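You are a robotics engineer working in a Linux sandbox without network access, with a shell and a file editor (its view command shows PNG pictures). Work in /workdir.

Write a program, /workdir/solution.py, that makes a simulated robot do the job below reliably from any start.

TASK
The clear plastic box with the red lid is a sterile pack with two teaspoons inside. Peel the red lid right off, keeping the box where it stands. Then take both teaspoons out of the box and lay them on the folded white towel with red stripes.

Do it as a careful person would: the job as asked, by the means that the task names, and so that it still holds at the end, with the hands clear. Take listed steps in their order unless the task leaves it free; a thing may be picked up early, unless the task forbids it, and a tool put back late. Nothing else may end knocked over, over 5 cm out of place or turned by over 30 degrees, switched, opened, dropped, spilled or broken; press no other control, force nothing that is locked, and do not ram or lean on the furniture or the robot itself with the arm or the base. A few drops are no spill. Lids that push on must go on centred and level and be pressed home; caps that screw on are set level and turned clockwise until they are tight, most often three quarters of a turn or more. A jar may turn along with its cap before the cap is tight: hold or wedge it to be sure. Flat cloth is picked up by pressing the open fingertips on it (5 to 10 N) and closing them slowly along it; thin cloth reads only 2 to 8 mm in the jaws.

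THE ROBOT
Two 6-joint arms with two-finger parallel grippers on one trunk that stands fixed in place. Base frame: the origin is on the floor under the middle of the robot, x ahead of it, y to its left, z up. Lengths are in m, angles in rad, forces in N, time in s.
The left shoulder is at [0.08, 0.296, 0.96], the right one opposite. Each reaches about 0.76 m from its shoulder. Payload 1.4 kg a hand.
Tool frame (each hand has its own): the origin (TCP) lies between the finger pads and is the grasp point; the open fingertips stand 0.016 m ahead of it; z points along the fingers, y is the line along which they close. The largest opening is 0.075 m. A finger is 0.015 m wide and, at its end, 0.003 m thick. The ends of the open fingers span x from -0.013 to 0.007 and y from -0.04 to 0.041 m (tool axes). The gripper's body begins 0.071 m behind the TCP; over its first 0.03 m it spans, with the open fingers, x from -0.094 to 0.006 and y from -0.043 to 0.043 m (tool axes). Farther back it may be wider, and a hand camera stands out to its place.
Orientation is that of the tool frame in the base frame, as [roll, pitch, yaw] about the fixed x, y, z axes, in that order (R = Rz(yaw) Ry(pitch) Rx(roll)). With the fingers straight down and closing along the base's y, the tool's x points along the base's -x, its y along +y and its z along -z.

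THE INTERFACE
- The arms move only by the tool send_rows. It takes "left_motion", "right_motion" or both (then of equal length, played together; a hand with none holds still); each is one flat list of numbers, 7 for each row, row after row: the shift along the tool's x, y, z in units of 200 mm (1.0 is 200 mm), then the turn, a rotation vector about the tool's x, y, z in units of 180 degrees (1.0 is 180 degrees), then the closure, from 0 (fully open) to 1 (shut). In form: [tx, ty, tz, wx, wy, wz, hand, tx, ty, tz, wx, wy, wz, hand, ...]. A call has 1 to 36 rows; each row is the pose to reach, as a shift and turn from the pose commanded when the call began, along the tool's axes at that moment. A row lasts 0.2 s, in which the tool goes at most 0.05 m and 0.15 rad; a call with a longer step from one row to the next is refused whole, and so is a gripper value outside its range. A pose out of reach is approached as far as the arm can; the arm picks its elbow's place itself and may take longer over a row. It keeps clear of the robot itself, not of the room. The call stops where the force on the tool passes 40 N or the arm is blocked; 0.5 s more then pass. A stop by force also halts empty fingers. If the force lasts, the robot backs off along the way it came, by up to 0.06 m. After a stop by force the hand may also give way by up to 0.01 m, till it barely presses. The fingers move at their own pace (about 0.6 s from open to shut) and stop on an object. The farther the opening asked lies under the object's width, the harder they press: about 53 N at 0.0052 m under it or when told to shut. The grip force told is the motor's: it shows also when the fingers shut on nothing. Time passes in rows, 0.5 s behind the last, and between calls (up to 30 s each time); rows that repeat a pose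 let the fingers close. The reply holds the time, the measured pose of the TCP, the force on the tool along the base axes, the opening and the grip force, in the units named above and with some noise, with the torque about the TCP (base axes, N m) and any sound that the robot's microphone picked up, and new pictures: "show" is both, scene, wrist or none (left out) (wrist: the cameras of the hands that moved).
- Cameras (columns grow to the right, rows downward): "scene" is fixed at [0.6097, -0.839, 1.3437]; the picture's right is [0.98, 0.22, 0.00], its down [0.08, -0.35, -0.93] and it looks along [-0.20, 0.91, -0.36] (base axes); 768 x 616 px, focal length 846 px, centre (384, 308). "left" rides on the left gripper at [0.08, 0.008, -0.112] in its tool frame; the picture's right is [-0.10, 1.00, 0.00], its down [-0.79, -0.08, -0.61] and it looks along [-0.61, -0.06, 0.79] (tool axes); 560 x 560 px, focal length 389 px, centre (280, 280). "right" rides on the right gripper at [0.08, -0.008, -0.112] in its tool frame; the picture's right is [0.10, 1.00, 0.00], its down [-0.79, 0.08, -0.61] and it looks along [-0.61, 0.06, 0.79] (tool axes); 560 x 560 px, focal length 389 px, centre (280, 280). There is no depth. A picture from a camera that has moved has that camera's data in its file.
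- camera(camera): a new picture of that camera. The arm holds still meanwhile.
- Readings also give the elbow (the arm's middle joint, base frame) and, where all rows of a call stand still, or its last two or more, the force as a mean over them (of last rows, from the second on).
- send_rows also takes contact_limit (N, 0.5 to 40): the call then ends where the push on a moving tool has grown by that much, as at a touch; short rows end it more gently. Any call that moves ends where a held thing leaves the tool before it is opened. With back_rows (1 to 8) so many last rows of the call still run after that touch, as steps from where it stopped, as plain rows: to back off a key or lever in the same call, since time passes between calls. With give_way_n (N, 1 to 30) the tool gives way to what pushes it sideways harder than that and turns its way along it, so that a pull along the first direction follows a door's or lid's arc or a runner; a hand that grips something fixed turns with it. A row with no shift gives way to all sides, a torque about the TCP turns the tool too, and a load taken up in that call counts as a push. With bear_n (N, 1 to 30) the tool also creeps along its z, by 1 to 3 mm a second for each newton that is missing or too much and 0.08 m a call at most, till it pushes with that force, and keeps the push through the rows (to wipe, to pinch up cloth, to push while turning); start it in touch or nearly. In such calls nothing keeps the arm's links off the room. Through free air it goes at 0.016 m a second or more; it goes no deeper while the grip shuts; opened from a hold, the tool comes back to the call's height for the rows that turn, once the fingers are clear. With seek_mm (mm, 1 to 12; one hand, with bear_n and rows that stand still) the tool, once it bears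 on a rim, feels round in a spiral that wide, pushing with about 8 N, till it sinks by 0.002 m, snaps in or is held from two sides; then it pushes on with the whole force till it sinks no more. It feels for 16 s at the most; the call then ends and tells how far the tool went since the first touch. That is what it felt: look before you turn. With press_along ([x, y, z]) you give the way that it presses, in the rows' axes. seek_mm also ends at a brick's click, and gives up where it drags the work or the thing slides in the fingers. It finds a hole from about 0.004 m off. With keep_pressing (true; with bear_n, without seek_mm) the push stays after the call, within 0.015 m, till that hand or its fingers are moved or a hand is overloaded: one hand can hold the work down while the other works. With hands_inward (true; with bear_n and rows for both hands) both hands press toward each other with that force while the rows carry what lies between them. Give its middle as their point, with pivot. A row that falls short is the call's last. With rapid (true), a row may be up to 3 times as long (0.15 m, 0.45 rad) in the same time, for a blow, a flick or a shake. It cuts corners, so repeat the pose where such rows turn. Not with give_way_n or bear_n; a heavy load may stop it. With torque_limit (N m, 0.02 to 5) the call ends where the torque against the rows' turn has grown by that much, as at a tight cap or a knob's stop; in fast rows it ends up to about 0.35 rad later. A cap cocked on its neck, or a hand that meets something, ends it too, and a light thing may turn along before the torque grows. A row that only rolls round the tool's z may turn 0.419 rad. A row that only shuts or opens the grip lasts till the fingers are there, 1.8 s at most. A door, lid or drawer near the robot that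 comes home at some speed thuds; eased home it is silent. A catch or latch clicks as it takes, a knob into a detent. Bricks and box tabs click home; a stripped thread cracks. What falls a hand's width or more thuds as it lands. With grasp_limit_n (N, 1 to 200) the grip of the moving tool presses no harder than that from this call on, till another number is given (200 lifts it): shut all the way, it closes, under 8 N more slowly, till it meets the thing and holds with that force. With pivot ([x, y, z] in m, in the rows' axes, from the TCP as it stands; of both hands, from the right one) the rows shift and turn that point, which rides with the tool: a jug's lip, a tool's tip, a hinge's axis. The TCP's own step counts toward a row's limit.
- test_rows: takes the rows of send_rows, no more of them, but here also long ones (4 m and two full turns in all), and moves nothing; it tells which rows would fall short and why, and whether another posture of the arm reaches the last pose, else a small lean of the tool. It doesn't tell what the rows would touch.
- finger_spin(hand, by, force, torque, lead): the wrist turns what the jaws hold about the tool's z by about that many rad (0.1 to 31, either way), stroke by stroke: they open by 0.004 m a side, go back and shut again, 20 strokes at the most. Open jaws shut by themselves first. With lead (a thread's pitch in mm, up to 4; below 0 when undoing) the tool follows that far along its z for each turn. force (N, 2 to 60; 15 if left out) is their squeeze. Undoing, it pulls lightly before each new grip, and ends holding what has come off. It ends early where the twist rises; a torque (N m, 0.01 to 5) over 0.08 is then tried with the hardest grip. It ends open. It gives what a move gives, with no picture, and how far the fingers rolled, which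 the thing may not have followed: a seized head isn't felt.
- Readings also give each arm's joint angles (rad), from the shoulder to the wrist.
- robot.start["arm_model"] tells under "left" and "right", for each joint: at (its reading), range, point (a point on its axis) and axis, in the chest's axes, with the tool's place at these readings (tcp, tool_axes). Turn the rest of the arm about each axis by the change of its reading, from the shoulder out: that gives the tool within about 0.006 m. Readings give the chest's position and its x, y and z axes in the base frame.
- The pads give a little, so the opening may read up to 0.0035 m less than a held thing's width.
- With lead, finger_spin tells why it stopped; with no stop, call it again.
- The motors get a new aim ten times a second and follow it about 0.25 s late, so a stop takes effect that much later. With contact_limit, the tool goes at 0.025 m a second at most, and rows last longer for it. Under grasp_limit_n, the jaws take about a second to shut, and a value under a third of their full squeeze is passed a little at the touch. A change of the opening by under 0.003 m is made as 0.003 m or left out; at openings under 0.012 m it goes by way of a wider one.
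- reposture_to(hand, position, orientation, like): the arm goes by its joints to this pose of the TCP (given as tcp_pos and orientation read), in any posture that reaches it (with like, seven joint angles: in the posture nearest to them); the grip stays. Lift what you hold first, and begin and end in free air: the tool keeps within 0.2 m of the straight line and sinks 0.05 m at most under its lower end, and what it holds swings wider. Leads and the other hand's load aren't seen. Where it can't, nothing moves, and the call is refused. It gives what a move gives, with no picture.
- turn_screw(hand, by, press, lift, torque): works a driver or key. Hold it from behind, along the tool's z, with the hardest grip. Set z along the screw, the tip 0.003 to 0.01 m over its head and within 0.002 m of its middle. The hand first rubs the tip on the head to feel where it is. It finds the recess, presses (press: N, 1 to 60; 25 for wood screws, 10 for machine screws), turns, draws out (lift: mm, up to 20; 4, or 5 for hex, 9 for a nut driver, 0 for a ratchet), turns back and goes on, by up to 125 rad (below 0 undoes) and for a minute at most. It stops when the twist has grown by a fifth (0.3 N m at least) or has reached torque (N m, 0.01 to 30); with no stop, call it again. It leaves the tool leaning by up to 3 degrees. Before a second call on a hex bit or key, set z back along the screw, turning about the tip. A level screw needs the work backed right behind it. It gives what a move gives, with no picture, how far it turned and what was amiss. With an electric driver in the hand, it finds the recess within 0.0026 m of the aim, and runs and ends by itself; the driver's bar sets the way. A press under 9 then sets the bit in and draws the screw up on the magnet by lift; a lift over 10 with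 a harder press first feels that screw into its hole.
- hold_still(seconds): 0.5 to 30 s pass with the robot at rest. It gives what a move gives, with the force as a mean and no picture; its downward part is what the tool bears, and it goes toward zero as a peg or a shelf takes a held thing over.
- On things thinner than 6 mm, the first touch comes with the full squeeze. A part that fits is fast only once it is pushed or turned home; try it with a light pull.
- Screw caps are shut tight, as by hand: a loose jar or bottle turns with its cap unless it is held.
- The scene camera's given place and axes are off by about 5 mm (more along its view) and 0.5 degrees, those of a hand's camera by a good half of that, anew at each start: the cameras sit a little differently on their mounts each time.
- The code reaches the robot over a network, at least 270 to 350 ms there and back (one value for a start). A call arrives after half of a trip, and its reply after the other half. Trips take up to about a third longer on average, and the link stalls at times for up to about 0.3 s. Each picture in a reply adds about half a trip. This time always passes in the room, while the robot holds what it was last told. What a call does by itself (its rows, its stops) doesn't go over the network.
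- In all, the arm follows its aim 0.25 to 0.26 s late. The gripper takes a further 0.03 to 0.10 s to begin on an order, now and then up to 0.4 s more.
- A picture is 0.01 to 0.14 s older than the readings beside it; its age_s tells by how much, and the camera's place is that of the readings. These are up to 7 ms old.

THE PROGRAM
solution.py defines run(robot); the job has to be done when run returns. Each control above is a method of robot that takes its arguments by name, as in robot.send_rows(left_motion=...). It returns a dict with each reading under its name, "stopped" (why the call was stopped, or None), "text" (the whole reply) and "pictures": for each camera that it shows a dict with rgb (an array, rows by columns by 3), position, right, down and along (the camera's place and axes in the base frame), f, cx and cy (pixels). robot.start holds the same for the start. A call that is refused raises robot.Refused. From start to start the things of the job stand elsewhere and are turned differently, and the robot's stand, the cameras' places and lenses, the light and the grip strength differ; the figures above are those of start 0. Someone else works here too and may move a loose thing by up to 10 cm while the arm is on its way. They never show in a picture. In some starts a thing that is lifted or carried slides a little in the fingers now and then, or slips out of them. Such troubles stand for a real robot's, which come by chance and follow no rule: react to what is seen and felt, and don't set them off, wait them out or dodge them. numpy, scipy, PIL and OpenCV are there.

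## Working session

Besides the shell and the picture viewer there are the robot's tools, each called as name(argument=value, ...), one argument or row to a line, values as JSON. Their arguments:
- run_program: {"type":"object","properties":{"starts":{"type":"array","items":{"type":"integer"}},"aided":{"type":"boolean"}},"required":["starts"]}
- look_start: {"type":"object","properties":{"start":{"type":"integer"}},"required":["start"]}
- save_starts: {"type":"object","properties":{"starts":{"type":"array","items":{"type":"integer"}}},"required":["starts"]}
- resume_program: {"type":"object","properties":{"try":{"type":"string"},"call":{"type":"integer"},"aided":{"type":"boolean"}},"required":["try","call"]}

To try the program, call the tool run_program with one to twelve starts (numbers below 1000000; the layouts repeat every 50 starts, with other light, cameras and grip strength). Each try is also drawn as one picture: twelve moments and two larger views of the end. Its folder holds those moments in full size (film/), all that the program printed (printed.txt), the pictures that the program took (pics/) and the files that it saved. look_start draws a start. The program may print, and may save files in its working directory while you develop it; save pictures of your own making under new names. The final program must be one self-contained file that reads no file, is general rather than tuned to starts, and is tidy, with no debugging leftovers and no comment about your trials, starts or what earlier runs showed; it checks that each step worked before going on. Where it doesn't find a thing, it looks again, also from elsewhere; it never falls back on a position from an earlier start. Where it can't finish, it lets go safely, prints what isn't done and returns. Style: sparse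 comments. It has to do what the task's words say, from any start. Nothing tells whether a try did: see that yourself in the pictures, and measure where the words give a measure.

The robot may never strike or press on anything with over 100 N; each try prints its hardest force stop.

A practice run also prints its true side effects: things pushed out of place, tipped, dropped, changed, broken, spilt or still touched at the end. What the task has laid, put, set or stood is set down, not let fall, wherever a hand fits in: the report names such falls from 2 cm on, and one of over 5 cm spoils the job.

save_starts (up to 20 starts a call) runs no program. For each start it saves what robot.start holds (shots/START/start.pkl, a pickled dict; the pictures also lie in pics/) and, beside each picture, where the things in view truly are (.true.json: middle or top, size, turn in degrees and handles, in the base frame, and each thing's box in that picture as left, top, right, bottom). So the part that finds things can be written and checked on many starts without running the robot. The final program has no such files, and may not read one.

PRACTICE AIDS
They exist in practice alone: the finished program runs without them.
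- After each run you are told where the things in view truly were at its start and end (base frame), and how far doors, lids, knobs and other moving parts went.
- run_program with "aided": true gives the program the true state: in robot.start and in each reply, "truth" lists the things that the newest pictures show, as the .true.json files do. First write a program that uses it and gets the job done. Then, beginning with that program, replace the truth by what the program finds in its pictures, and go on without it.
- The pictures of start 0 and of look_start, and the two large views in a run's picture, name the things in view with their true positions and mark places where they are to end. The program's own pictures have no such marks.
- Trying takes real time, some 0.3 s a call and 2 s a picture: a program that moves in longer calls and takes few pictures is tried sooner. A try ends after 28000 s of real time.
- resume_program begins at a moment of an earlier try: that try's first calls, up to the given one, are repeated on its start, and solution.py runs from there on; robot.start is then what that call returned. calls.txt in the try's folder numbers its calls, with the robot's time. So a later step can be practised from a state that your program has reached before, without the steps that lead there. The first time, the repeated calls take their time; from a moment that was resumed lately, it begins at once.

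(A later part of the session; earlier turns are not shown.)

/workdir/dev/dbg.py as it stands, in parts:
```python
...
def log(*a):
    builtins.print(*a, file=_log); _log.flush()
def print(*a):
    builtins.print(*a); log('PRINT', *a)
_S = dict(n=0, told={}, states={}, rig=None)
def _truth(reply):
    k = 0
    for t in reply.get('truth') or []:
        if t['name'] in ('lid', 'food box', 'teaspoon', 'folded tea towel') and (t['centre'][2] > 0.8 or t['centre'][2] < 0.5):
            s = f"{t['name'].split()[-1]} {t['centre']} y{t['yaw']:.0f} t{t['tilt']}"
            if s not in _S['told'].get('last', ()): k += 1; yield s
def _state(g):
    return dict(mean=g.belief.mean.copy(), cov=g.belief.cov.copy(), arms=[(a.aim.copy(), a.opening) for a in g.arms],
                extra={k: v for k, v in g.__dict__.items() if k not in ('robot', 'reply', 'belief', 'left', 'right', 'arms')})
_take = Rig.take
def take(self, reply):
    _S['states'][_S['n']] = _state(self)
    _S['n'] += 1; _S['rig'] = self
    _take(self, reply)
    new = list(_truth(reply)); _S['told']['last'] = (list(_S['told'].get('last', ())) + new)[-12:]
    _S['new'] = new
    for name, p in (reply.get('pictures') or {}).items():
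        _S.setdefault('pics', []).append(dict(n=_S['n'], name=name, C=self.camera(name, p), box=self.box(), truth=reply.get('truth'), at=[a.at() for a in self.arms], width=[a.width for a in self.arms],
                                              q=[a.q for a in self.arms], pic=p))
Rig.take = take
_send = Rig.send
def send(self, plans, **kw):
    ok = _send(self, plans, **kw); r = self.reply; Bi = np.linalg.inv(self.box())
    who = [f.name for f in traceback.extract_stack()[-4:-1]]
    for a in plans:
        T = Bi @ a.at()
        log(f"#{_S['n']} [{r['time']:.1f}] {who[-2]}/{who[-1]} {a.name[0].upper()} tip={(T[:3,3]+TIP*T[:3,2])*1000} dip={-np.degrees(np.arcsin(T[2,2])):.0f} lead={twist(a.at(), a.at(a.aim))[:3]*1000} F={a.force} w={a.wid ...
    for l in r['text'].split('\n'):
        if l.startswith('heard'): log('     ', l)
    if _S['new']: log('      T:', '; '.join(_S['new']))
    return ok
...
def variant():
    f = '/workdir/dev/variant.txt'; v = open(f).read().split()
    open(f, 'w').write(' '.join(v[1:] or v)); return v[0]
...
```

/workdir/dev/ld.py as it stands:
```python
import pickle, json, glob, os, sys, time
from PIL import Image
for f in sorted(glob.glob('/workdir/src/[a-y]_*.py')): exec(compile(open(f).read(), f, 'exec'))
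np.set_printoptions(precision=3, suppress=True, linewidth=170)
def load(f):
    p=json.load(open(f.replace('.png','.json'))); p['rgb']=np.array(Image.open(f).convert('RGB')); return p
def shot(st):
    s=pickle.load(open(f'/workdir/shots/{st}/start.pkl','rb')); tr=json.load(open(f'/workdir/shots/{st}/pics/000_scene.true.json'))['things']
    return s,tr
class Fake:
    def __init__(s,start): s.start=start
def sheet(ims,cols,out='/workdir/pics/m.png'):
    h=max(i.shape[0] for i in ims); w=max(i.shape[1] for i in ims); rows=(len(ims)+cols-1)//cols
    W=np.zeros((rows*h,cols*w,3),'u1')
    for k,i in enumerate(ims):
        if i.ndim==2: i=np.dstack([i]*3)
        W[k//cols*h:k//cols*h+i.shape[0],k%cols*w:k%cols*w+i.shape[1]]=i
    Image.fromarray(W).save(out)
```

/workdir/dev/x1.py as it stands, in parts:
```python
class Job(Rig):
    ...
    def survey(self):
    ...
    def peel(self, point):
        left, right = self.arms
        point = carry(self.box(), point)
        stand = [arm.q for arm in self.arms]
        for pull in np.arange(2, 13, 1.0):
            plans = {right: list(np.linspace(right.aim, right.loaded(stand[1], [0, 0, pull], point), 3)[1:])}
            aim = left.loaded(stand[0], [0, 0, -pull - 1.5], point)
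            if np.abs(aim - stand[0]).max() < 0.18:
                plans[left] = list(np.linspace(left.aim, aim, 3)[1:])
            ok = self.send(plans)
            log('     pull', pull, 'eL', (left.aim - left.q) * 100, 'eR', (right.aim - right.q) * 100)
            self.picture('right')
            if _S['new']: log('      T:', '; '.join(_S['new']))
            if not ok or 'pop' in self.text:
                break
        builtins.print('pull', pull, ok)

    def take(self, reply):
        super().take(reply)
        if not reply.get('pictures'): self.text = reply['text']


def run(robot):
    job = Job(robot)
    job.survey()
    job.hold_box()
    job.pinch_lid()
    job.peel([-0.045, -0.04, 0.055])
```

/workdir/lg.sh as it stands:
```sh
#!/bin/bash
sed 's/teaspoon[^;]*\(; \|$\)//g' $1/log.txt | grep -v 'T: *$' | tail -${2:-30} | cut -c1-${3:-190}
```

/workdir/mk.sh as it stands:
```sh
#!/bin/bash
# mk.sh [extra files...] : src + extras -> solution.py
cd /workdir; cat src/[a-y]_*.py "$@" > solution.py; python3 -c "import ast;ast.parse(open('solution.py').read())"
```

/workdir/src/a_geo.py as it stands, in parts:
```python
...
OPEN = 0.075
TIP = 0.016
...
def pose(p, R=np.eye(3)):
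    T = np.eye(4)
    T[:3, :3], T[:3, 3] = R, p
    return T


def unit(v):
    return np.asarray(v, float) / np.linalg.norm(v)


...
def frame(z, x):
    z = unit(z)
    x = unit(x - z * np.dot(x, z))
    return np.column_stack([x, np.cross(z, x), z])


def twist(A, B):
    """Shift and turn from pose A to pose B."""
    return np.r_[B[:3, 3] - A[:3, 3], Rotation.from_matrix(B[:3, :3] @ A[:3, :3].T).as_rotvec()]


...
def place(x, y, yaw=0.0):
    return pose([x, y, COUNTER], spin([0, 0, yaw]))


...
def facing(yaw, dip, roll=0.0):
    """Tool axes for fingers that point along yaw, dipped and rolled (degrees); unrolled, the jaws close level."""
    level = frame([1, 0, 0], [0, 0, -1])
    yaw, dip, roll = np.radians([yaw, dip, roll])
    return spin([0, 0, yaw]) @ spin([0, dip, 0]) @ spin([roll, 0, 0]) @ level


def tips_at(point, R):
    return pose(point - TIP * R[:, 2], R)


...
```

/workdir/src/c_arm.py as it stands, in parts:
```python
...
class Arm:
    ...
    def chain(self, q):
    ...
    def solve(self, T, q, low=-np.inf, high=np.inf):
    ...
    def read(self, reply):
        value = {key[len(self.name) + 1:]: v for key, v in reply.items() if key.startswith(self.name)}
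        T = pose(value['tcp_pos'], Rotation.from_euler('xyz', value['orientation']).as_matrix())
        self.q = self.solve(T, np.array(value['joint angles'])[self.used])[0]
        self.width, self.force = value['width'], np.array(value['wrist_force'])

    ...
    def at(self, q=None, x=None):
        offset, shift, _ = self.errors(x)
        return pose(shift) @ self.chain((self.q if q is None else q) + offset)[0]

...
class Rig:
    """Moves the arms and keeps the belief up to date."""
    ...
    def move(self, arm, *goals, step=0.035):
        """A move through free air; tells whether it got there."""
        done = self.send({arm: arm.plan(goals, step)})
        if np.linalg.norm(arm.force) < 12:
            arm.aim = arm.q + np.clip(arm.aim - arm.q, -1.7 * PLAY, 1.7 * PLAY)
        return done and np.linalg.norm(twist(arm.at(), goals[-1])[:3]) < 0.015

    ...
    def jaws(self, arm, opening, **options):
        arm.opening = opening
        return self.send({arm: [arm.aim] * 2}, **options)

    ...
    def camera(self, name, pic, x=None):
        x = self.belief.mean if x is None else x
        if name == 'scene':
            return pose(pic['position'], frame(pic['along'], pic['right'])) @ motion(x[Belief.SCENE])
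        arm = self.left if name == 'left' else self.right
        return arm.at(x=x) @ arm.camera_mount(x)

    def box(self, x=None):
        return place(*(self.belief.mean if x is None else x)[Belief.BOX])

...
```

```bash
cd /workdir; ./lg.sh runs/018_start3 100 170
```

```text
   see_lid scene True share=0.96 chi=2.5 box=[547.1 131.2] -0.0 off=[0. 0. 0. 0. 0. 0.] sh=[0. 0. 0.] m=[0. 0. 0.]
#1 [3.1] run/survey L tip=[-191.1  190.   125.5] dip=68 lead=[-0.7  0.1 -0.2] F=[2.2 0.6 2.9] w=74.9 g=0 
#1 [3.1] run/survey R tip=[-191.5 -299.5  165.4] dip=68 lead=[ 4.2  1.6 -0. ] F=[-2.1 -2.8 -3.7] w=74.9 g=0 
      T: box [0.55, 0.13, 0.93] y0 t0; towel [0.472, -0.194, 0.908] y-26 t0; lid [0.55, 0.13, 0.959] y0 t0
Traceback (most recent call last):
  File "solution.py", line 647, in run
    _run(robot)
    ~~~~^^^^^^^
  File "solution.py", line 576, in run
    job.survey()
    ~~~~~~~~~~^^
  File "solution.py", line 511, in survey
    pic = self.picture(arm.name)
  File "solution.py", line 452, in picture
    self.take(self.robot.camera(camera=name))
    ~~~~~~~~~^^^^^^^^^^^^^^^^^^^^^^^^^^^^^^^^
  File "solution.py", line 570, in take
    super().take(reply)
    ~~~~~~~~~~~~^^^^^^^
  File "solution.py", line 604, in take
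    _take(self, reply)
    ~~~~~^^^^^^^^^^^^^
  File "solution.py", line 412, in take
    arm.read(reply)
    ~~~~~~~~^^^^^^^
  File "solution.py", line 343, in read
    T = pose(value['tcp_pos'], Rotation.from_euler('xyz', value['orientation']).as_matrix())
             ~~~~~^^^^^^^^^^^
KeyError: 'tcp_pos'
```

```bash
cd /workdir; python3 - <<'E'
exec(open('/workdir/dev/ld.py').read())
D=[]
for st in range(30):
    s,tr=shot(st); g=Rig(Fake(s))
    for a in g.arms:
        p=s['pictures'][a.name]; C=pose(p['position'],frame(p['along'],p['right']))
        D.append(twist(a.mount,np.linalg.inv(a.at())@C))
print(np.abs(D).max(0)*1000, p.keys())
E
python3 - <<'E'
p='/workdir/src/c_arm.py'; s=open(p).read()
s=s.replace('''        self.take(self.robot.camera(camera=name))
        return self.reply['pictures'][name]''','''        return self.robot.camera(camera=name)['pictures'][name]''')
open(p,'w').write(s)
p='/workdir/dev/dbg.py'; s=open(p).read()
a=s.index('_take = Rig.take'); b=s.index('_send = Rig.send')
s=s[:a]+'''def _note(self, reply):
    _S['n'] += 1; _S['rig'] = self
    new = list(_truth(reply)); _S['told']['last'] = (list(_S['told'].get('last', ())) + new)[-12:]
    _S['new'] = new; _S['truth'] = reply.get('truth')
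_take = Rig.take
def take(self, reply):
    _note(self, reply); _take(self, reply)
Rig.take = take
def picture(self, name):
    _S['states'][_S['n']] = _state(self)
    reply = self.robot.camera(camera=name); _note(self, reply); p = reply['pictures'][name]
    _S.setdefault('pics', []).append(dict(n=_S['n'], name=name, C=self.camera(name, p), box=self.box(), truth=reply.get('truth'), at=[a.at() for a in self.arms], width=[a.width for a in self.arms],
                                          q=[a.q for a in self.arms], pic=p, why=traceback.extract_stack()[-2].name))
    if name != 'scene':
        a = self.left if name == 'left' else self.right
        d = np.linalg.norm((a.chain(a.q)[0] @ a.mount)[:3, 3] - p['position']) * 1000
        if d > 0.8: log(f'      camera crept {d:.1f}')
    if _S['new']: log('      T:', '; '.join(_S['new']))
    return p
Rig.picture = picture
'''+s[b:]
s=s.replace("    ok = _send(self, plans, **kw)","    _S['states'][_S['n']] = _state(self)\n    ok = _send(self, plans, **kw)")
open(p,'w').write(s)
p='/workdir/dev/x1.py'; s=open(p).read()
s=s.replace("            if _S['new']: log('      T:', '; '.join(_S['new']))\n","").replace("self.text:","self.reply['text']:")
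a=s.index('    def take('); b=s.index('def run')
s=s[:a]+'\n'+s[b:]
open(p,'w').write(s)
E
./mk.sh dev/x1.py dev/dbg.py
```

```text
[1.024 0.893 0.798 2.214 2.575 2.64 ] dict_keys(['position', 'right', 'down', 'along', 'f', 'cx', 'cy', 'age_s', 'rgb'])
```

run_program(
  starts=[3],
  aided=true,
)

```text
start 3: the program ran to its end; ended at 73 s after 62 calls; force stops 0; side effects: food box is still touched; food box/cap is still touched; picture: runs/019_start3/film.png
truly, at the start (base frame, m): food box middle [0.55, 0.13, 0.93], turned 0.0 degrees; teaspoon middle [0.55, 0.142, 0.912], turned 1.0 degrees; folded tea towel middle [0.472, -0.194, 0.908], turned -26.0 degrees; teaspoon middle [0.55, 0.118, 0.911], turned 1.0 degrees; lid middle [0.55, 0.13, 0.959], turned 0.0 degrees; teaspoon middle [0.562, 0.375, 0.719], turned 0.0 degrees; cutlery drawer middle [0.623, 0.406, 0.726], slid to 0.0 (shut 0.0, open 0.42); turner middle [0.67, 0.233, 0.718], turned 0.0 degrees; cutlery tray middle [0.64, 0.49, 0.733], turned -90.0 degrees; wooden spoon middle [0.67, 0.295, 0.716], turned 0.0 degrees; mug middle [0.72, 0.315, 0.947], turned -150.0 degrees; crockery cupboard door middle [0.427, -0.182, 0.475], turned to 0.0 degrees (shut 0.0, open 100.0)
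truly, at the end (base frame, m): food box middle [0.556, 0.131, 0.93], turned 2.0 degrees; teaspoon middle [0.556, 0.144, 0.911], turned 2.0 degrees; folded tea towel middle [0.472, -0.194, 0.908], turned -26.0 degrees; teaspoon middle [0.557, 0.119, 0.911], turned 3.0 degrees; lid middle [0.548, 0.138, 1.045], turned 5.0 degrees; mug middle [0.73, 0.19, 0.947], turned 160.0 degrees; mug middle [0.72, 0.315, 0.947], turned -150.0 degrees; dish cloth middle [0.835, -0.035, 0.906], its own corners [[0.742, -0.178, 0.903], [0.748, -0.178, 0.909], [0.78, 0.122, 0.909], [0.777, 0.121, 0.903]], 52% lying open; side plate middle [0.77, 0.485, 0.91], turned -90.0 degrees
truly, parts that move: cutlery drawer slides from 0 (shut) to 420 (open) mm: 0 at the start, 0 to 0 on the way, 0 at the end; crockery cupboard door turns from 0 (shut) to 100 (open) degrees: 0 at the start, 0 to 0 on the way, 0 at the end
pull 12.0 True
```

```bash
cd /workdir; ./lg.sh runs/019_start3 100 170
```

```text
   see_lid right True share=0.87 chi=2.0 box=[550.6 128.8] -0.7 off=[ 0.2 -0.1  0.   0.5  2.7 -0.1] sh=[-4.   6.7  0.1] m=[0.8 0.4 2.4]
#8 [12.5] view/move R tip=[-52.2 -95.5  81.6] dip=15 lead=[-0.7 -1.2 -6.6] F=[-3.  -0.9  1.6] w=74.9 g=0 
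      camera crept 0.9
   see_lid right True share=0.82 chi=1.7 box=[551.  128.8] -0.7 off=[ 0.2 -0.1  0.   0.2  2.8  0. ] sh=[-4.4  6.7 -0.9] m=[0.6 0.6 2.4]
#10 [15.2] view/move L tip=[-121.    26.4  137.1] dip=55 lead=[ 3.3 -0.9  0.4] F=[-2.2  2.4 -3.3] w=74.9 g=0 
      camera crept 0.8
   see_lid left True share=0.96 chi=1.0 box=[553.3 128.3] -0.8 off=[-0.  -0.1 -0.  -2.  -0.6  1. ] sh=[-5.3  1.4 -0.9] m=[0.8 1.5 6.8]
#12 [17.7] view/move L tip=[-106.3   30.4  108.9] dip=25 lead=[-1.1  0.7  0.2] F=[ 3.  -1.8  2. ] w=74.9 g=0 
   see_lid left True share=0.93 chi=4.7 box=[552.4 128.6] -0.4 off=[ 0.2 -0.1 -0.  -1.9 -0.5  1.5] sh=[-5.7  1.9 -0.9] m=[0.8 1.3 6.8]
#14 [19.8] hold_box/move L tip=[-101.8   27.5   46.4] dip=7 lead=[-0.6  0.7 -3.8] F=[-0.4 -0.4  2.8] w=74.9 g=0 
#15 [21.6] hold_box/move L tip=[-86.2  21.4  14.2] dip=7 lead=[ 1.9 -1.9  0.9] F=[-2.1  1.6  3.1] w=74.9 g=0 
#16 [23.4] hold_box/move L tip=[-65.7  10.6   7.8] dip=7 lead=[ 0.9 -1.4 -1.2] F=[-2.   1.3  3.1] w=74.9 g=0 
#17 [24.9] hold_box/move L tip=[-53.7   7.5   9.4] dip=7 lead=[ 0.6 -1.3 -3.8] F=[-2.5  2.2  2.3] w=74.9 g=0 
#18 [26.1] hold_box/settle L tip=[-55.5   7.7   4.8] dip=7 lead=[-2.5 -0.8 -5.3] F=[1.  0.4 1.5] w=74.9 g=0 
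#19 [27.3] hold_box/settle L tip=[-54.9   7.8   5.9] dip=7 lead=[ 2.8 -0.7  8.2] F=[-0.6 -0.6 -0.8] w=74.9 g=0 
#20 [28.5] hold_box/settle L tip=[-53.8   7.6   9.6] dip=7 lead=[ 1.  -1.   5.5] F=[ 1.1  0.  -1.9] w=74.9 g=0 
#21 [29.7] hold_box/settle L tip=[-53.8   8.2   8.8] dip=7 lead=[ 0.2 -0.1  3.5] F=[ 2.6 -0.9 -3.2] w=74.9 g=0 
#22 [31.6] hold_box/jaws L tip=[-53.8   7.9   8.9] dip=7 lead=[0.2 0.2 3.4] F=[ 1.3 -0.3  0.1] w=62.6 g=13 
      T: box [0.55, 0.131, 0.93] y0 t0; lid [0.55, 0.131, 0.959] y0 t0
   depth 0.35770110466554206 width 0.0626
#23 [33.2] hold_box/jaws L tip=[-53.9   7.7   8.9] dip=7 lead=[0.3 0.4 3.4] F=[ 1.  -0.3 -1.8] w=74.5 g=0 
#24 [34.6] hold_box/move L tip=[-46.6   3.4   8.7] dip=7 lead=[ 1.1  0.2 -3.2] F=[-2.3  1.9  0.9] w=74.5 g=0 
      T: box [0.552, 0.13, 0.93] y0 t0; lid [0.552, 0.13, 0.959] y0 t0
#25 [36.2] hold_box/jaws L tip=[-46.3   3.8   6. ] dip=7 lead=[ 0.8 -0.1 -0.6] F=[-2.6  1.2  0.8] w=67.3 g=10 
      T: towel [0.472, -0.194, 0.908] y-26 t0; 
   depth 9.122515838206946 width 0.0673
#26 [37.4] hold_box/jaws L tip=[-46.5   3.5   6. ] dip=7 lead=[ 0.9  0.2 -0.6] F=[-0.9  0.2  0.4] w=74.9 g=0 
#27 [38.5] hold_box/move L tip=[-44.1   4.2   6.8] dip=7 lead=[3.1 1.2 0.1] F=[-2.5  0.4  3.5] w=74.9 g=0 
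      T: box [0.553, 0.13, 0.93] y0 t0; lid [0.553, 0.13, 0.959] y0 t0
#28 [40.3] hold_box/jaws L tip=[-43.    5.    6.8] dip=7 lead=[2.  0.4 0.1] F=[-3.3  0.3  1.1] w=67.7 g=9 
      T: box [0.555, 0.13, 0.93] y1 t0; lid [0.555, 0.13, 0.959] y1 t0
   depth 11.648393270577706 width 0.0677
#29 [41.5] hold_box/jaws L tip=[-43.    4.9   6.9] dip=7 lead=[ 2.   0.5 -0. ] F=[-2.  -0.7  1.4] w=74.5 g=0 
#30 [42.7] hold_box/move L tip=[-41.1  -0.1   7.5] dip=7 lead=[ 1.7 -1.4  1.2] F=[-2.1  1.4  1.2] w=74.5 g=0 
      T: box [0.556, 0.13, 0.93] y1 t0; lid [0.556, 0.13, 0.959] y1 t0
#31 [43.9] hold_box/settle L tip=[-40.6   3.1   7. ] dip=7 lead=[-1.2  2.1  0.4] F=[ 2.2  0.  -3. ] w=74.5 g=0 
      T: towel [0.472, -0.194, 0.908] y-26 t0
#32 [45.4] hold_box/jaws L tip=[-40.6   4.2   6.5] dip=7 lead=[-1.2  1.   1. ] F=[ 2.3 -1.1 -0.9] w=68.8 g=14 
      heard: pop
      T: lid [0.556, 0.131, 0.959] y1 t0
   depth 14.15216105182876 width 0.0688
#33 [46.6] hold_box/jaws L tip=[-40.7   4.1   6.5] dip=7 lead=[-1.1  1.1  1. ] F=[ 2.2 -1.5 -0.2] w=68.0 g=56 
      T: lid [0.557, 0.13, 0.959] y1 t1
      camera crept 0.9
      T: lid [0.557, 0.13, 0.959] y1 t0
   see_lid right True share=0.80 chi=1.5 box=[557.4 126.7] 1.4 off=[ 0.3 -0.1 -0.   0.2  2.6 -0.1] sh=[-1.6  5.4 -2.1] m=[0.6 0.8 2.4]
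#35 [48.3] pinch_lid/move R tip=[-51.  -70.9  70.1] dip=15 lead=[-0.3  2.1 -4.3] F=[-6.6 -2.8  0.7] w=45.0 g=0 
      camera crept 0.9
   see_lid right True share=0.76 chi=5.7 box=[556.4 127.7] 1.8 off=[ 0.2 -0.1 -0.   0.1  2.5 -0.2] sh=[-1.6  5.5 -2.9] m=[0.6 0.8 2.4]
#37 [51.0] pinch_lid/move R tip=[-44.9 -41.6  60.4] dip=15 lead=[ 1.6  1.9 -3.6] F=[-4.6 -2.3 -0.2] w=45.0 g=0 
      T: box [0.556, 0.131, 0.93] y1 t0
#38 [52.2] pinch_lid/settle R tip=[-43.7 -42.7  59.1] dip=15 lead=[ 0.4 -0.6 -4.4] F=[-5.2 -1.5  0.8] w=45.0 g=0 
#39 [53.3] pinch_lid/settle R tip=[-45.  -41.8  59.2] dip=15 lead=[-3.1 -0.  -0.6] F=[ 1.1 -0.6  0.2] w=45.0 g=0 
#40 [54.9] pinch_lid/jaws R tip=[-45.9 -41.9  61.1] dip=14 lead=[-2.2  0.1 -2.3] F=[-0.5 -0.5  0.1] w=16.2 g=58 
      T: lid [0.556, 0.131, 0.961] y1 t1
#41 [56.1] run/peel R tip=[-45.4 -42.2  62.4] dip=14 lead=[-0.3  1.4 13.2] F=[-6.2 -1.8 -1.3] w=16.2 g=58 
#41 [56.1] run/peel L tip=[-45.    6.8   5.3] dip=7 lead=[-13.3   5.6 -35.2] F=[-0.8 -0.2 -0.7] w=68.0 g=57 
      T: lid [0.556, 0.131, 0.962] y1 t1
     pull 2.0 eL [ 0.1  2.3  1.7  8.5  0.4 -1.4] eR [ 0.1 -1.4 -0.9 -1.5 -1.3  0.2]
#43 [57.7] run/peel R tip=[-45.5 -41.6  64.6] dip=14 lead=[-0.2  1.4 18.3] F=[-1.4 -0.2 -2.5] w=16.2 g=58 
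#43 [57.7] run/peel L tip=[-45.3   6.2   4.7] dip=7 lead=[-17.6   8.1 -44.6] F=[ 0.4 -0.2  6.8] w=68.0 g=56 
      T: lid [0.556, 0.131, 0.963] y2 t1
     pull 3.0 eL [-0.1  2.7  2.2 11.2  0.3 -1.7] eR [ 0.1 -2.  -0.9 -2.9 -1.8  0.4]
#45 [59.3] run/peel R tip=[-45.6 -41.5  68.2] dip=13 lead=[-0.4  1.8 22.1] F=[ 1.  -0.5 -2.9] w=16.2 g=58 
#45 [59.3] run/peel L tip=[-45.2   6.9   4.5] dip=8 lead=[-22.6   9.4 -54.3] F=[-0.7  0.1  6. ] w=68.0 g=56 
      T: lid [0.556, 0.131, 0.967] y2 t1
     pull 4.0 eL [ 0.   3.4  2.6 13.6  0.4 -2. ] eR [ 0.2 -2.5 -1.1 -3.2 -1.8 -0.2]
#47 [60.9] run/peel R tip=[-44.7 -39.9  81.4] dip=12 lead=[-1.6  0.6 16.5] F=[ 5.4  2.2 -4.2] w=16.2 g=58 
#47 [60.9] run/peel L tip=[-45.5   6.7   4. ] dip=8 lead=[-27.6  11.8 -63.4] F=[-1.4  0.8  6.6] w=68.0 g=56 
      T: box [0.556, 0.131, 0.93] y2 t0; lid [0.556, 0.134, 0.983] y2 t3
     pull 5.0 eL [-0.1  3.8  3.  16.6  0.4 -2.3] eR [ 0.1 -2.6 -0.3 -1.1 -0.8 -0.3]
      T: towel [0.472, -0.194, 0.908] y-26 t0; lid [0.556, 0.134, 0.985] y3 t3
#49 [62.5] run/peel R tip=[-44.6 -39.7  91. ] dip=11 lead=[-2.1  0.7 14.4] F=[-1.1  0.1 -3.3] w=16.2 g=58 
      T: lid [0.556, 0.135, 0.995] y3 t4
     pull 6.0 eL [-0.   3.8  3.  16.6  0.7 -2.3] eR [ 0.2 -2.3 -0.2 -0.7 -0.7  0.1]
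      camera crept 1.1
#51 [64.1] run/peel R tip=[-45.1 -39.2  98.8] dip=10 lead=[-2.2  0.6 14. ] F=[ 0.3  0.5 -2.9] w=16.2 g=58 
      T: lid [0.555, 0.135, 1.004] y3 t5
     pull 7.0 eL [-0.   3.8  3.  16.6  0.7 -2.3] eR [ 0.2 -2.2 -0.2 -1.  -0.7  0.2]
      camera crept 1.0
#53 [65.7] run/peel R tip=[-45.4 -38.8 105.1] dip=9 lead=[-2.6  0.4 15. ] F=[-1.5 -0.4 -2.1] w=16.2 g=58 
      T: lid [0.554, 0.136, 1.011] y4 t6
     pull 8.0 eL [ 0.   3.8  3.1 16.6  0.7 -2.3] eR [ 0.2 -2.4 -0.2 -0.9 -0.8  0.4]
      T: lid [0.554, 0.136, 1.012] y4 t6
#55 [67.3] run/peel R tip=[-45.5 -38.8 115.1] dip=8 lead=[-3.2  0.6 12.3] F=[ 5.1  1.5 -2.3] w=16.2 g=58 
      T: lid [0.554, 0.137, 1.023] y4 t7
     pull 9.0 eL [ 0.   3.8  3.1 16.6  0.7 -2.3] eR [ 0.3 -2.2  0.5 -1.7 -0.7  0.4]
      camera crept 0.9
#57 [68.9] run/peel R tip=[-46.5 -38.1 121.5] dip=7 lead=[-3.2  0.  13.1] F=[ 2.8  0.7 -1.4] w=16.2 g=58 
      T: lid [0.552, 0.137, 1.031] y4 t9
     pull 10.0 eL [ 0.   3.8  3.1 16.6  0.7 -2.3] eR [ 0.2 -2.5  0.3 -0.6 -0.5 -0.2]
      T: box [0.556, 0.131, 0.93] y2 t0
#59 [70.6] run/peel R tip=[-48.4 -37.7 127. ] dip=7 lead=[-2.4 -0.2 14.8] F=[-6.  -1.3 -2.3] w=16.2 g=58 
      T: lid [0.55, 0.137, 1.037] y5 t9
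     pull 11.0 eL [ 0.   3.8  3.1 16.6  0.7 -2.3] eR [ 0.1 -2.4 -0.1 -1.5 -0.6  0.2]
      camera crept 0.8
#61 [72.2] run/peel R tip=[-49.4 -38.3 134.5] dip=6 lead=[-2.5  0.4 14.6] F=[ 1.1  0.7 -1.8] w=16.2 g=58 
      T: lid [0.548, 0.138, 1.045] y5 t10
     pull 12.0 eL [ 0.   3.8  3.1 16.6  0.7 -2.3] eR [ 0.2 -2.2 -0.6 -0.6 -0.5 -0.2]
      T: towel [0.472, -0.194, 0.908] y-26 t0
```

```bash
cd /workdir; head -12 runs/019_start3/log.txt | cut -c1-170; ls runs/019_start3/pics | grep png | tr '\n' ' '; python3 - <<'E'
exec(open('/workdir/dev/ld.py').read())
st=pickle.load(open('runs/019_start3/state.pkl','rb'))
P=st['pics']
a=[p for p in P if p['n']==34][0]['pic']['rgb']; b=[p for p in P if p['n']==36][0]['pic']['rgb']
f=lambda im: cv2.resize(np.ascontiguousarray(np.rot90(im[0:280,130:410])),None,fx=2.5,fy=2.5,interpolation=cv2.INTER_CUBIC)
sheet([f(a),f(b),P[0]['pic']['rgb'],P[1]['pic']['rgb']],2)
E
```

```text
   see_lid scene True share=0.96 chi=2.5 box=[547.1 131.2] -0.0 off=[0. 0. 0. 0. 0. 0.] sh=[0. 0. 0.] m=[0. 0. 0.]
#1 [3.1] run/survey L tip=[-191.7  190.4  125.4] dip=68 lead=[-0.2 -0.3 -0.1] F=[1.5 0.8 2.1] w=74.9 g=0 
#1 [3.1] run/survey R tip=[-190.9 -299.7  165.5] dip=68 lead=[ 3.6  1.8 -0.1] F=[-3.5 -2.4 -5.7] w=74.9 g=0 
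      T: box [0.55, 0.13, 0.93] y0 t0; teaspoon [0.55, 0.142, 0.912] y1 t23; towel [0.472, -0.194, 0.908] y-26 t0; teaspoon [0.55, 0.118, 0.911] y1 t9; lid [0.55, 0.13, 0
      camera crept 0.9
   tips left True [0.8 1.6 6.8]
      camera crept 1.0
   tips right True [0.7 0.2 2.4]
#4 [6.6] view/move R tip=[-113.  -112.7  148.6] dip=45 lead=[2.  5.2 0.4] F=[-6.4 -4.9 -5. ] w=74.9 g=0 
      camera crept 0.8
   see_lid right True share=0.88 chi=0.8 box=[548.5 129.8] 0.2 off=[ 0.   0.   0.   0.6  1.7 -1. ] sh=[-2.5  3.6  1.7] m=[0.7 0.3 2.4]
#6 [10.7] view/move R tip=[ -65.8 -106.2  113.6] dip=25 lead=[-0.3 -1.2 -6.2] F=[-0.1  0.   1.8] w=74.9 g=0 
000_left.png 000_right.png 000_scene.png 002_left.png 003_right.png 006_right.png 008_right.png 011_right.png 013_left.png 016_left.png 042_right.png 044_right.png 052_right.png 054_right.png 056_right.png 058_right.png 061_right.png 063_right.png 065_right.png 068_right.png 070_right.png 072_right.png 074_right.png 
```

View /workdir/pics/m.png

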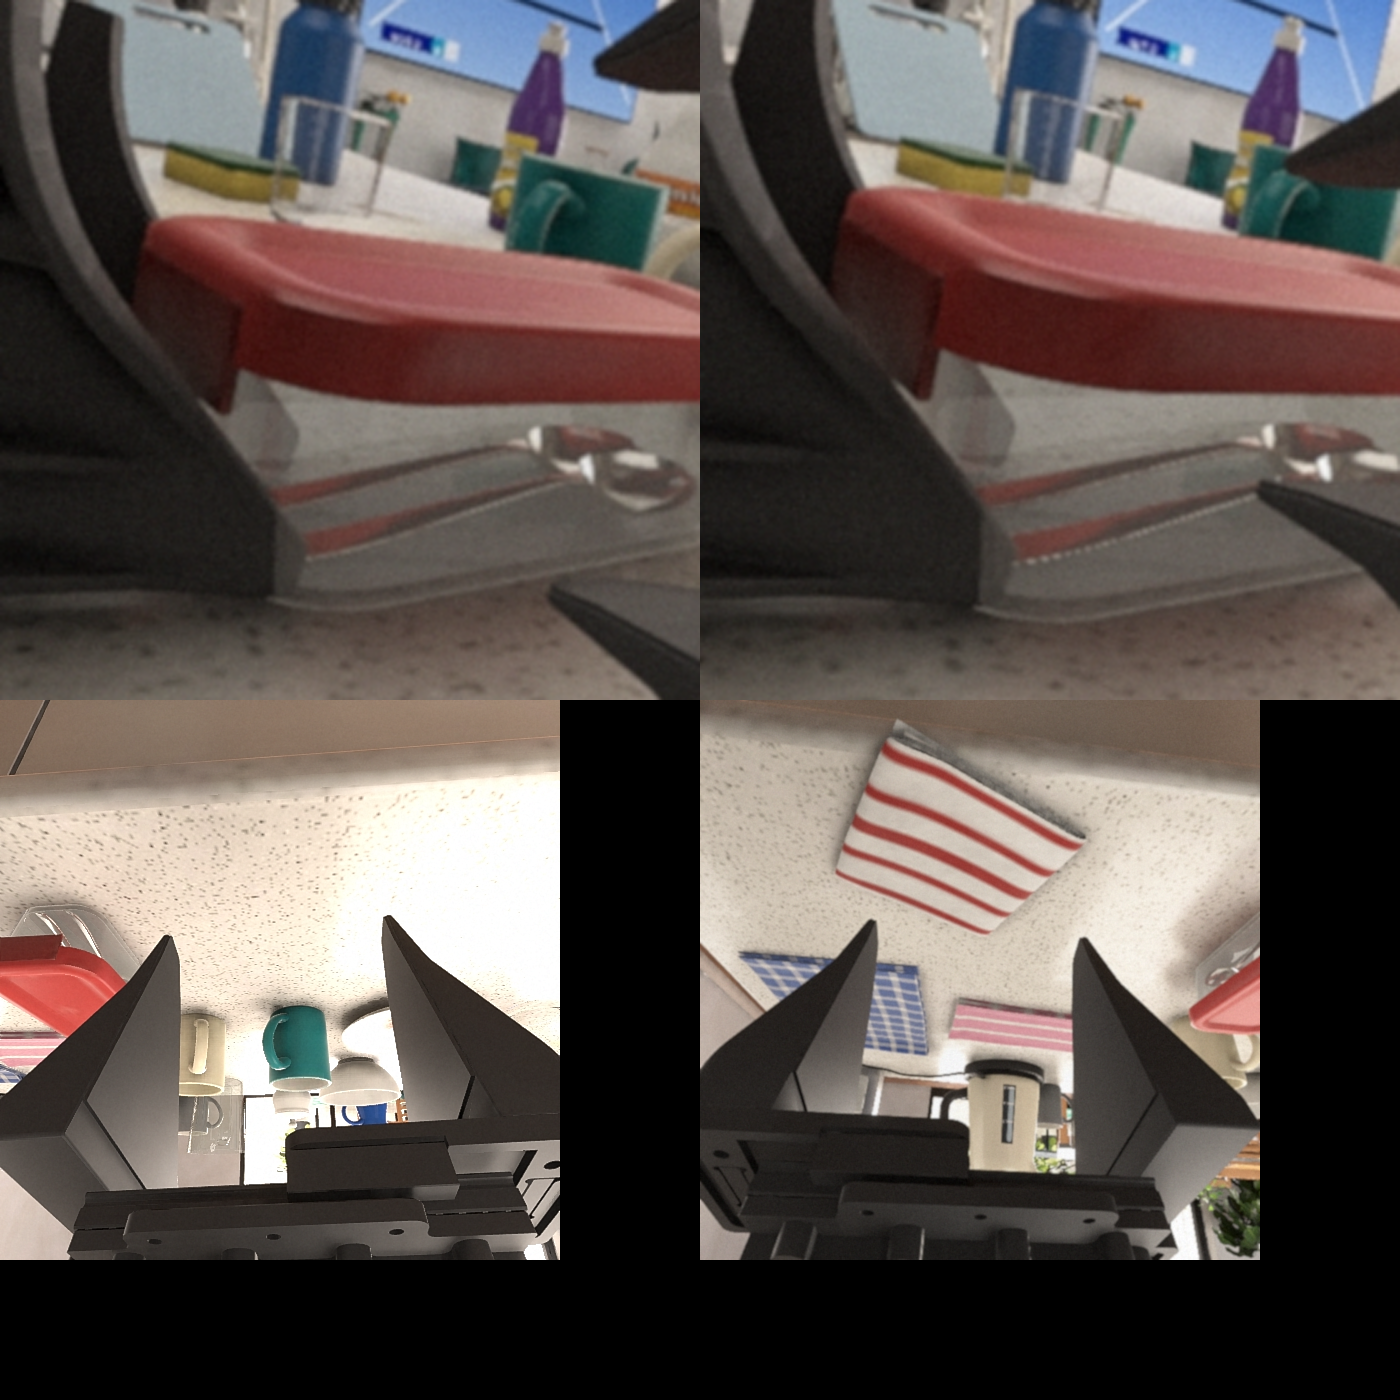

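```bash
cd /workdir; sed -i 's/if d > 0.8:/if d > 1.6:/' dev/dbg.py; python3 - <<'E'
s=open('/workdir/dev/x1.py').read()
s=s[:s.index('def run')]+'''def run(robot):
    job = Job(robot)
    job.survey()
    left = job.left
    yaw, dip = map(float, variant().split(','))
    R = facing(yaw, dip); ahead = unit(R[:, 2] * [1, 1, 0])
    def hold(depth, up=0.0):
        return job.box() @ tips_at([-0.0544, 0.0077, 0.004 + up] + depth * ahead, R)
    job.move(left, hold(-0.05, 0.04))
    job.move(left, hold(-0.035, 0.008), step=0.012)
    job.move(left, hold(-0.012, 0.001), step=0.006)
    out = [f'yaw {yaw} dip {dip}']
    def box():
        job.picture('right'); t = [t for t in _S['truth'] if t['name'] == 'food box'][0]
        return np.array([t['centre'][0] * 1000, t['centre'][1] * 1000, t['yaw']])
    b0 = box()
    for depth in np.arange(0.0, 0.018, 0.0025):
        job.move(left, hold(depth), step=0.002)
        b1 = box(); F = left.force
        job.jaws(left, 0.058, grasp_limit_n=10); pop = 'pop' in job.reply['text']
        b2 = box()
        T = np.linalg.inv(job.box()) @ left.at()
        out.append(f'd={depth*1000:.1f} tip={(T[:3,3]+TIP*T[:3,2])*1000} w={left.width*1000:.1f} open {b1-b0} F{F} shut {b2-b0} {"POP" if pop else ""}')
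        if pop or np.linalg.norm(left.force) > 12 or b2[0] - b0[0] > 5: break
        job.jaws(left, OPEN)
    builtins.print('\\n'.join(out))
'''
open('/workdir/dev/x2.py','w').write(s)
E
echo "-22.5,2 -27,2 -18,2 -22.5,5" > dev/variant.txt; ./mk.sh dev/x2.py dev/dbg.py
```

```text
(no output)
```

run_program(
  starts=[5,55,105,155],
  aided=true,
)

```text
start 5: the program ran to its end; ended at 22 s after 14 calls; force stops 0; side effects: none; picture: runs/020_start5/film.png
truly, at the start (base frame, m): food box middle [0.5, 0.13, 0.93], turned 0.0 degrees; teaspoon middle [0.5, 0.142, 0.912], turned 1.0 degrees; folded tea towel middle [0.435, -0.205, 0.908], turned -4.0 degrees; teaspoon middle [0.5, 0.118, 0.911], turned 1.0 degrees; cutlery drawer middle [0.573, 0.406, 0.726], slid to 0.0 (shut 0.0, open 0.42); lid middle [0.5, 0.13, 0.959], turned 0.0 degrees; mug middle [0.68, 0.19, 0.947], turned 160.0 degrees
truly, at the end (base frame, m): food box middle [0.5, 0.13, 0.93], turned 0.0 degrees; teaspoon middle [0.5, 0.142, 0.912], turned 1.0 degrees; folded tea towel middle [0.435, -0.205, 0.908], turned -4.0 degrees; teaspoon middle [0.5, 0.118, 0.911], turned 1.0 degrees; lid middle [0.5, 0.13, 0.959], turned 0.0 degrees; mug middle [0.68, 0.19, 0.947], turned 160.0 degrees; mug middle [0.67, 0.315, 0.947], turned -150.0 degrees; dish cloth middle [0.785, -0.035, 0.906], its own corners [[0.692, -0.178, 0.903], [0.698, -0.178, 0.909], [0.73, 0.122, 0.909], [0.727, 0.121, 0.903]], 52% lying open
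truly, parts that move: cutlery drawer slides from 0 (shut) to 420 (open) mm: 0 at the start, 0 to 0 on the way, 0 at the end
e(left, hold(-0.035, 0.008), step=0.012)
    ~~~~~~~~^^^^^^^^^^^^^^^^^^^^^^^^^^^^^^^^^^^^^^^
  File "solution.py", line 432, in move
    done = self.send({arm: arm.plan(goals, step)})
                           ~~~~~~~~^^^^^^^^^^^^^
  File "solution.py", line 374, in plan
    raise Trouble(f'a pose is out of reach of the {self.name} arm')
<run_path>.Trouble: a pose is out of reach of the left arm

start 55: the program ran to its end; ended at 22 s after 14 calls; force stops 0; side effects: none; picture: runs/020_start55/film.png
truly, at the start (base frame, m): food box middle [0.5, 0.13, 0.93], turned 0.0 degrees; teaspoon middle [0.5, 0.142, 0.912], turned 1.0 degrees; folded tea towel middle [0.435, -0.205, 0.908], turned -4.0 degrees; teaspoon middle [0.5, 0.118, 0.911], turned 1.0 degrees; cutlery drawer middle [0.573, 0.406, 0.726], slid to 0.0 (shut 0.0, open 0.42); lid middle [0.5, 0.13, 0.959], turned 0.0 degrees; mug middle [0.67, 0.315, 0.947], turned -150.0 degrees; mug middle [0.68, 0.19, 0.947], turned 160.0 degrees
truly, at the end (base frame, m): food box middle [0.5, 0.13, 0.93], turned 0.0 degrees; teaspoon middle [0.5, 0.142, 0.912], turned 1.0 degrees; folded tea towel middle [0.435, -0.205, 0.908], turned -4.0 degrees; teaspoon middle [0.5, 0.118, 0.911], turned 1.0 degrees; lid middle [0.5, 0.13, 0.959], turned 0.0 degrees; mug middle [0.68, 0.19, 0.947], turned 160.0 degrees; mug middle [0.67, 0.315, 0.947], turned -150.0 degrees; dish cloth middle [0.785, -0.035, 0.906], its own corners [[0.692, -0.178, 0.903], [0.698, -0.178, 0.909], [0.73, 0.122, 0.909], [0.727, 0.121, 0.903]], 52% lying open
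truly, parts that move: cutlery drawer slides from 0 (shut) to 420 (open) mm: 0 at the start, 0 to 0 on the way, 0 at the end
e(left, hold(-0.035, 0.008), step=0.012)
    ~~~~~~~~^^^^^^^^^^^^^^^^^^^^^^^^^^^^^^^^^^^^^^^
  File "solution.py", line 432, in move
    done = self.send({arm: arm.plan(goals, step)})
                           ~~~~~~~~^^^^^^^^^^^^^
  File "solution.py", line 374, in plan
    raise Trouble(f'a pose is out of reach of the {self.name} arm')
<run_path>.Trouble: a pose is out of reach of the left arm

start 105: the program ran to its end; ended at 14 s after 9 calls; force stops 0; side effects: none; picture: runs/020_start105/film.png
truly, at the start (base frame, m): food box middle [0.5, 0.13, 0.93], turned 0.0 degrees; teaspoon middle [0.5, 0.142, 0.912], turned 1.0 degrees; folded tea towel middle [0.435, -0.205, 0.908], turned -4.0 degrees; teaspoon middle [0.5, 0.118, 0.911], turned 1.0 degrees; cutlery drawer middle [0.573, 0.406, 0.726], slid to 0.0 (shut 0.0, open 0.42); lid middle [0.5, 0.13, 0.959], turned 0.0 degrees; mug middle [0.67, 0.315, 0.947], turned -150.0 degrees; mug middle [0.68, 0.19, 0.947], turned 160.0 degrees; side plate middle [0.72, 0.485, 0.91], turned -90.0 degrees
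truly, at the end (base frame, m): food box middle [0.5, 0.13, 0.93], turned 0.0 degrees; teaspoon middle [0.5, 0.142, 0.912], turned 1.0 degrees; folded tea towel middle [0.435, -0.205, 0.908], turned -4.0 degrees; teaspoon middle [0.5, 0.118, 0.911], turned 1.0 degrees; lid middle [0.5, 0.13, 0.959], turned 0.0 degrees; mug middle [0.68, 0.19, 0.947], turned 160.0 degrees; mug middle [0.67, 0.315, 0.947], turned -150.0 degrees; dish cloth middle [0.785, -0.035, 0.906], its own corners [[0.692, -0.178, 0.903], [0.698, -0.178, 0.909], [0.73, 0.122, 0.909], [0.727, 0.121, 0.903]], 52% lying open; cutlery drawer middle [0.573, 0.406, 0.726], slid to 0.0 (shut 0.0, open 0.42); side plate middle [0.72, 0.485, 0.91], turned -90.0 degrees
truly, parts that move: cutlery drawer slides from 0 (shut) to 420 (open) mm: 0 at the start, 0 to 0 on the way, 0 at the end
 self.move(arm, self.box() @ pose(point, R))
    ~~~~~~~~~^^^^^^^^^^^^^^^^^^^^^^^^^^^^^^^^^^
  File "solution.py", line 432, in move
    done = self.send({arm: arm.plan(goals, step)})
                           ~~~~~~~~^^^^^^^^^^^^^
  File "solution.py", line 374, in plan
    raise Trouble(f'a pose is out of reach of the {self.name} arm')
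<run_path>.Trouble: a pose is out of reach of the left arm

start 155: the program ran to its end; ended at 22 s after 14 calls; force stops 0; side effects: none; picture: runs/020_start155/film.png
truly, at the start (base frame, m): food box middle [0.5, 0.13, 0.93], turned 0.0 degrees; teaspoon middle [0.5, 0.142, 0.912], turned 1.0 degrees; folded tea towel middle [0.435, -0.205, 0.908], turned -4.0 degrees; teaspoon middle [0.5, 0.118, 0.911], turned 1.0 degrees; cutlery drawer middle [0.573, 0.406, 0.726], slid to 0.0 (shut 0.0, open 0.42); lid middle [0.5, 0.13, 0.959], turned 0.0 degrees; mug middle [0.67, 0.315, 0.947], turned -150.0 degrees; mug middle [0.68, 0.19, 0.947], turned 160.0 degrees
truly, at the end (base frame, m): food box middle [0.5, 0.13, 0.93], turned 0.0 degrees; teaspoon middle [0.5, 0.142, 0.912], turned 1.0 degrees; folded tea towel middle [0.435, -0.205, 0.908], turned -4.0 degrees; teaspoon middle [0.5, 0.118, 0.911], turned 1.0 degrees; lid middle [0.5, 0.13, 0.959], turned 0.0 degrees; mug middle [0.68, 0.19, 0.947], turned 160.0 degrees; mug middle [0.67, 0.315, 0.947], turned -150.0 degrees; dish cloth middle [0.785, -0.035, 0.906], its own corners [[0.692, -0.178, 0.903], [0.698, -0.178, 0.909], [0.73, 0.122, 0.909], [0.727, 0.121, 0.903]], 52% lying open
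truly, parts that move: cutlery drawer slides from 0 (shut) to 420 (open) mm: 0 at the start, 0 to 0 on the way, 0 at the end
e(left, hold(-0.035, 0.008), step=0.012)
    ~~~~~~~~^^^^^^^^^^^^^^^^^^^^^^^^^^^^^^^^^^^^^^^
  File "solution.py", line 432, in move
    done = self.send({arm: arm.plan(goals, step)})
                           ~~~~~~~~^^^^^^^^^^^^^
  File "solution.py", line 374, in plan
    raise Trouble(f'a pose is out of reach of the {self.name} arm')
<run_path>.Trouble: a pose is out of reach of the left arm
```

```bash
cd /workdir; grep -h "see_lid\|tips" runs/020_start105/log.txt runs/020_start5/log.txt | cut -c1-150; python3 - <<'E'
exec(open('/workdir/dev/ld.py').read())
s,tr=shot(0); g=Rig(Fake(s)); a=g.left; print(a.low,a.high)
for bx,by in [(0.5,0.08),(0.5,0.13),(0.5,0.18),(0.55,0.18)]:
    B=place(bx,by); q=np.array([0.2,0.1,2.0,0.5,1.57,0])
    print(bx,by)
    for name,T in [('v1',pose((-0.13,0.03,0.15),facing(-15,55))),('v2',pose((-0.12,0.035,0.115),facing(-20,25)))]+[(f'h{d} {u}',tips_at(np.array([-0.0544,0.0077,0.004+u])+d*np.array([0.924,-0.383,0]),facing(-22.5,3))) for d,u in((-0.05,0.04),(-0.035,0.008),(-0.02,0.004),(0.005,0))]:
        q,e=a.solve(B@T,q); print('  ',name,q)
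E
```

```text
   see_lid scene True share=0.98 chi=3.0 box=[490.4 133.1] -0.6 off=[0. 0. 0. 0. 0. 0.] sh=[0. 0. 0.] m=[0. 0. 0.]
   tips left True [ 0.5 -1.6  0.7]
   tips right True [ 2.3  3.4 -3.2]
   see_lid right False share=0.51 chi=586.7 box=[490.4 133.1] -0.6 off=[0. 0. 0. 0. 0. 0.] sh=[0. 0. 0.] m=[ 2.3  3.4 -3.2]
   see_lid right False share=0.38 chi=586.7 box=[490.4 133.1] -0.6 off=[0. 0. 0. 0. 0. 0.] sh=[0. 0. 0.] m=[ 2.3  3.4 -3.2]
   see_lid right True share=0.64 chi=54.8 box=[414.5 150.6] 78.3 off=[ -0.    0.3   0.1  -3.8 -11.1   5.5] sh=[  0.1  -0.  -53.4] m=[ 1.2  3.4 -3.1]
   see_lid scene True share=1.00 chi=0.4 box=[507.5 121.4] 0.2 off=[0. 0. 0. 0. 0. 0.] sh=[0. 0. 0.] m=[0. 0. 0.]
   tips left True [1.3 2.5 4.2]
   tips right True [-1.1  0.5  0.1]
   see_lid right False share=0.50 chi=712.2 box=[507.5 121.4] 0.2 off=[0. 0. 0. 0. 0. 0.] sh=[0. 0. 0.] m=[-1.1  0.5  0.1]
   see_lid right False share=0.43 chi=712.2 box=[507.5 121.4] 0.2 off=[0. 0. 0. 0. 0. 0.] sh=[0. 0. 0.] m=[-1.1  0.5  0.1]
   see_lid right False share=0.56 chi=514.0 box=[507.5 121.4] 0.2 off=[0. 0. 0. 0. 0. 0.] sh=[0. 0. 0.] m=[-1.1  0.5  0.1]
   see_lid left True share=0.96 chi=4.7 box=[503.5 121.6] 0.2 off=[-0.1  0.1  0.1  2.6 -1.7  3.7] sh=[12.2 -1.7 -1.6] m=[1.2 2.7 4.3]
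   see_lid left True share=0.94 chi=5.0 box=[502.7 121.6] 0.3 off=[-0.  -0.   0.   3.1 -1.9  3.6] sh=[13.4 -2.5 -2.3] m=[1.3 2.2 4.2]
[-2.563 -1.516  0.25  -1.516  0.055 -2.039] [2.999 2.039 3.034 1.516 3.087 2.039]
0.5 0.08
   v1 [ 0.604 -0.004  1.618  0.945  1.765  0.284]
   v2 [ 0.62  -0.362  2.37   0.013  1.815  0.117]
   h-0.05 0.04 [ 0.622  0.002  2.889 -1.266  1.8    0.012]
   h-0.035 0.008 [ 0.607  0.276  2.857 -1.509  1.785  0.011]
   h-0.02 0.004 [ 0.594  0.33   2.799 -1.505  1.772  0.011]
   h0.005 0 [ 0.575  0.397  2.699 -1.471  1.753  0.01 ]
0.5 0.13
   v1 [ 0.458 -0.104  1.715  0.929  1.683  0.161]
   v2 [ 0.429 -0.476  2.438  0.046  1.644  0.034]
   h-0.05 0.04 [ 0.405 -0.101  2.981 -1.257  1.583  0.001]
   h-0.035 0.008 [ 0.404  0.232  2.954 -1.564  1.582  0.001]
   h-0.02 0.004 [ 0.403  0.291  2.896 -1.563  1.581  0.001]
   h0.005 0 [ 0.402  0.359  2.795 -1.531  1.58   0.001]
0.5 0.18
   v1 [ 0.287 -0.174  1.776  0.929  1.585  0.02 ]
   v2 [ 0.2   -0.549  2.472  0.088  1.436 -0.063]
   h-0.05 0.04 [ 0.139 -0.17   3.029 -1.235  1.317 -0.014]
   h-0.035 0.008 [ 0.159  0.207  3.01  -1.592  1.337 -0.012]
   h-0.02 0.004 [ 0.176  0.268  2.953 -1.597  1.354 -0.011]
   h0.005 0 [ 0.199  0.336  2.855 -1.567  1.378 -0.01 ]
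0.55 0.18
   v1 [ 0.241  0.006  1.612  0.912  1.559 -0.017]
   v2 [ 0.16  -0.325  2.348 -0.009  1.4   -0.081]
   h-0.05 0.04 [ 0.108  0.043  2.845 -1.263  1.287 -0.015]
   h-0.035 0.008 [ 0.126  0.296  2.812 -1.483  1.304 -0.014]
   h-0.02 0.004 [ 0.141  0.349  2.754 -1.478  1.32  -0.013]
   h0.005 0 [ 0.164  0.415  2.654 -1.445  1.342 -0.012]
```

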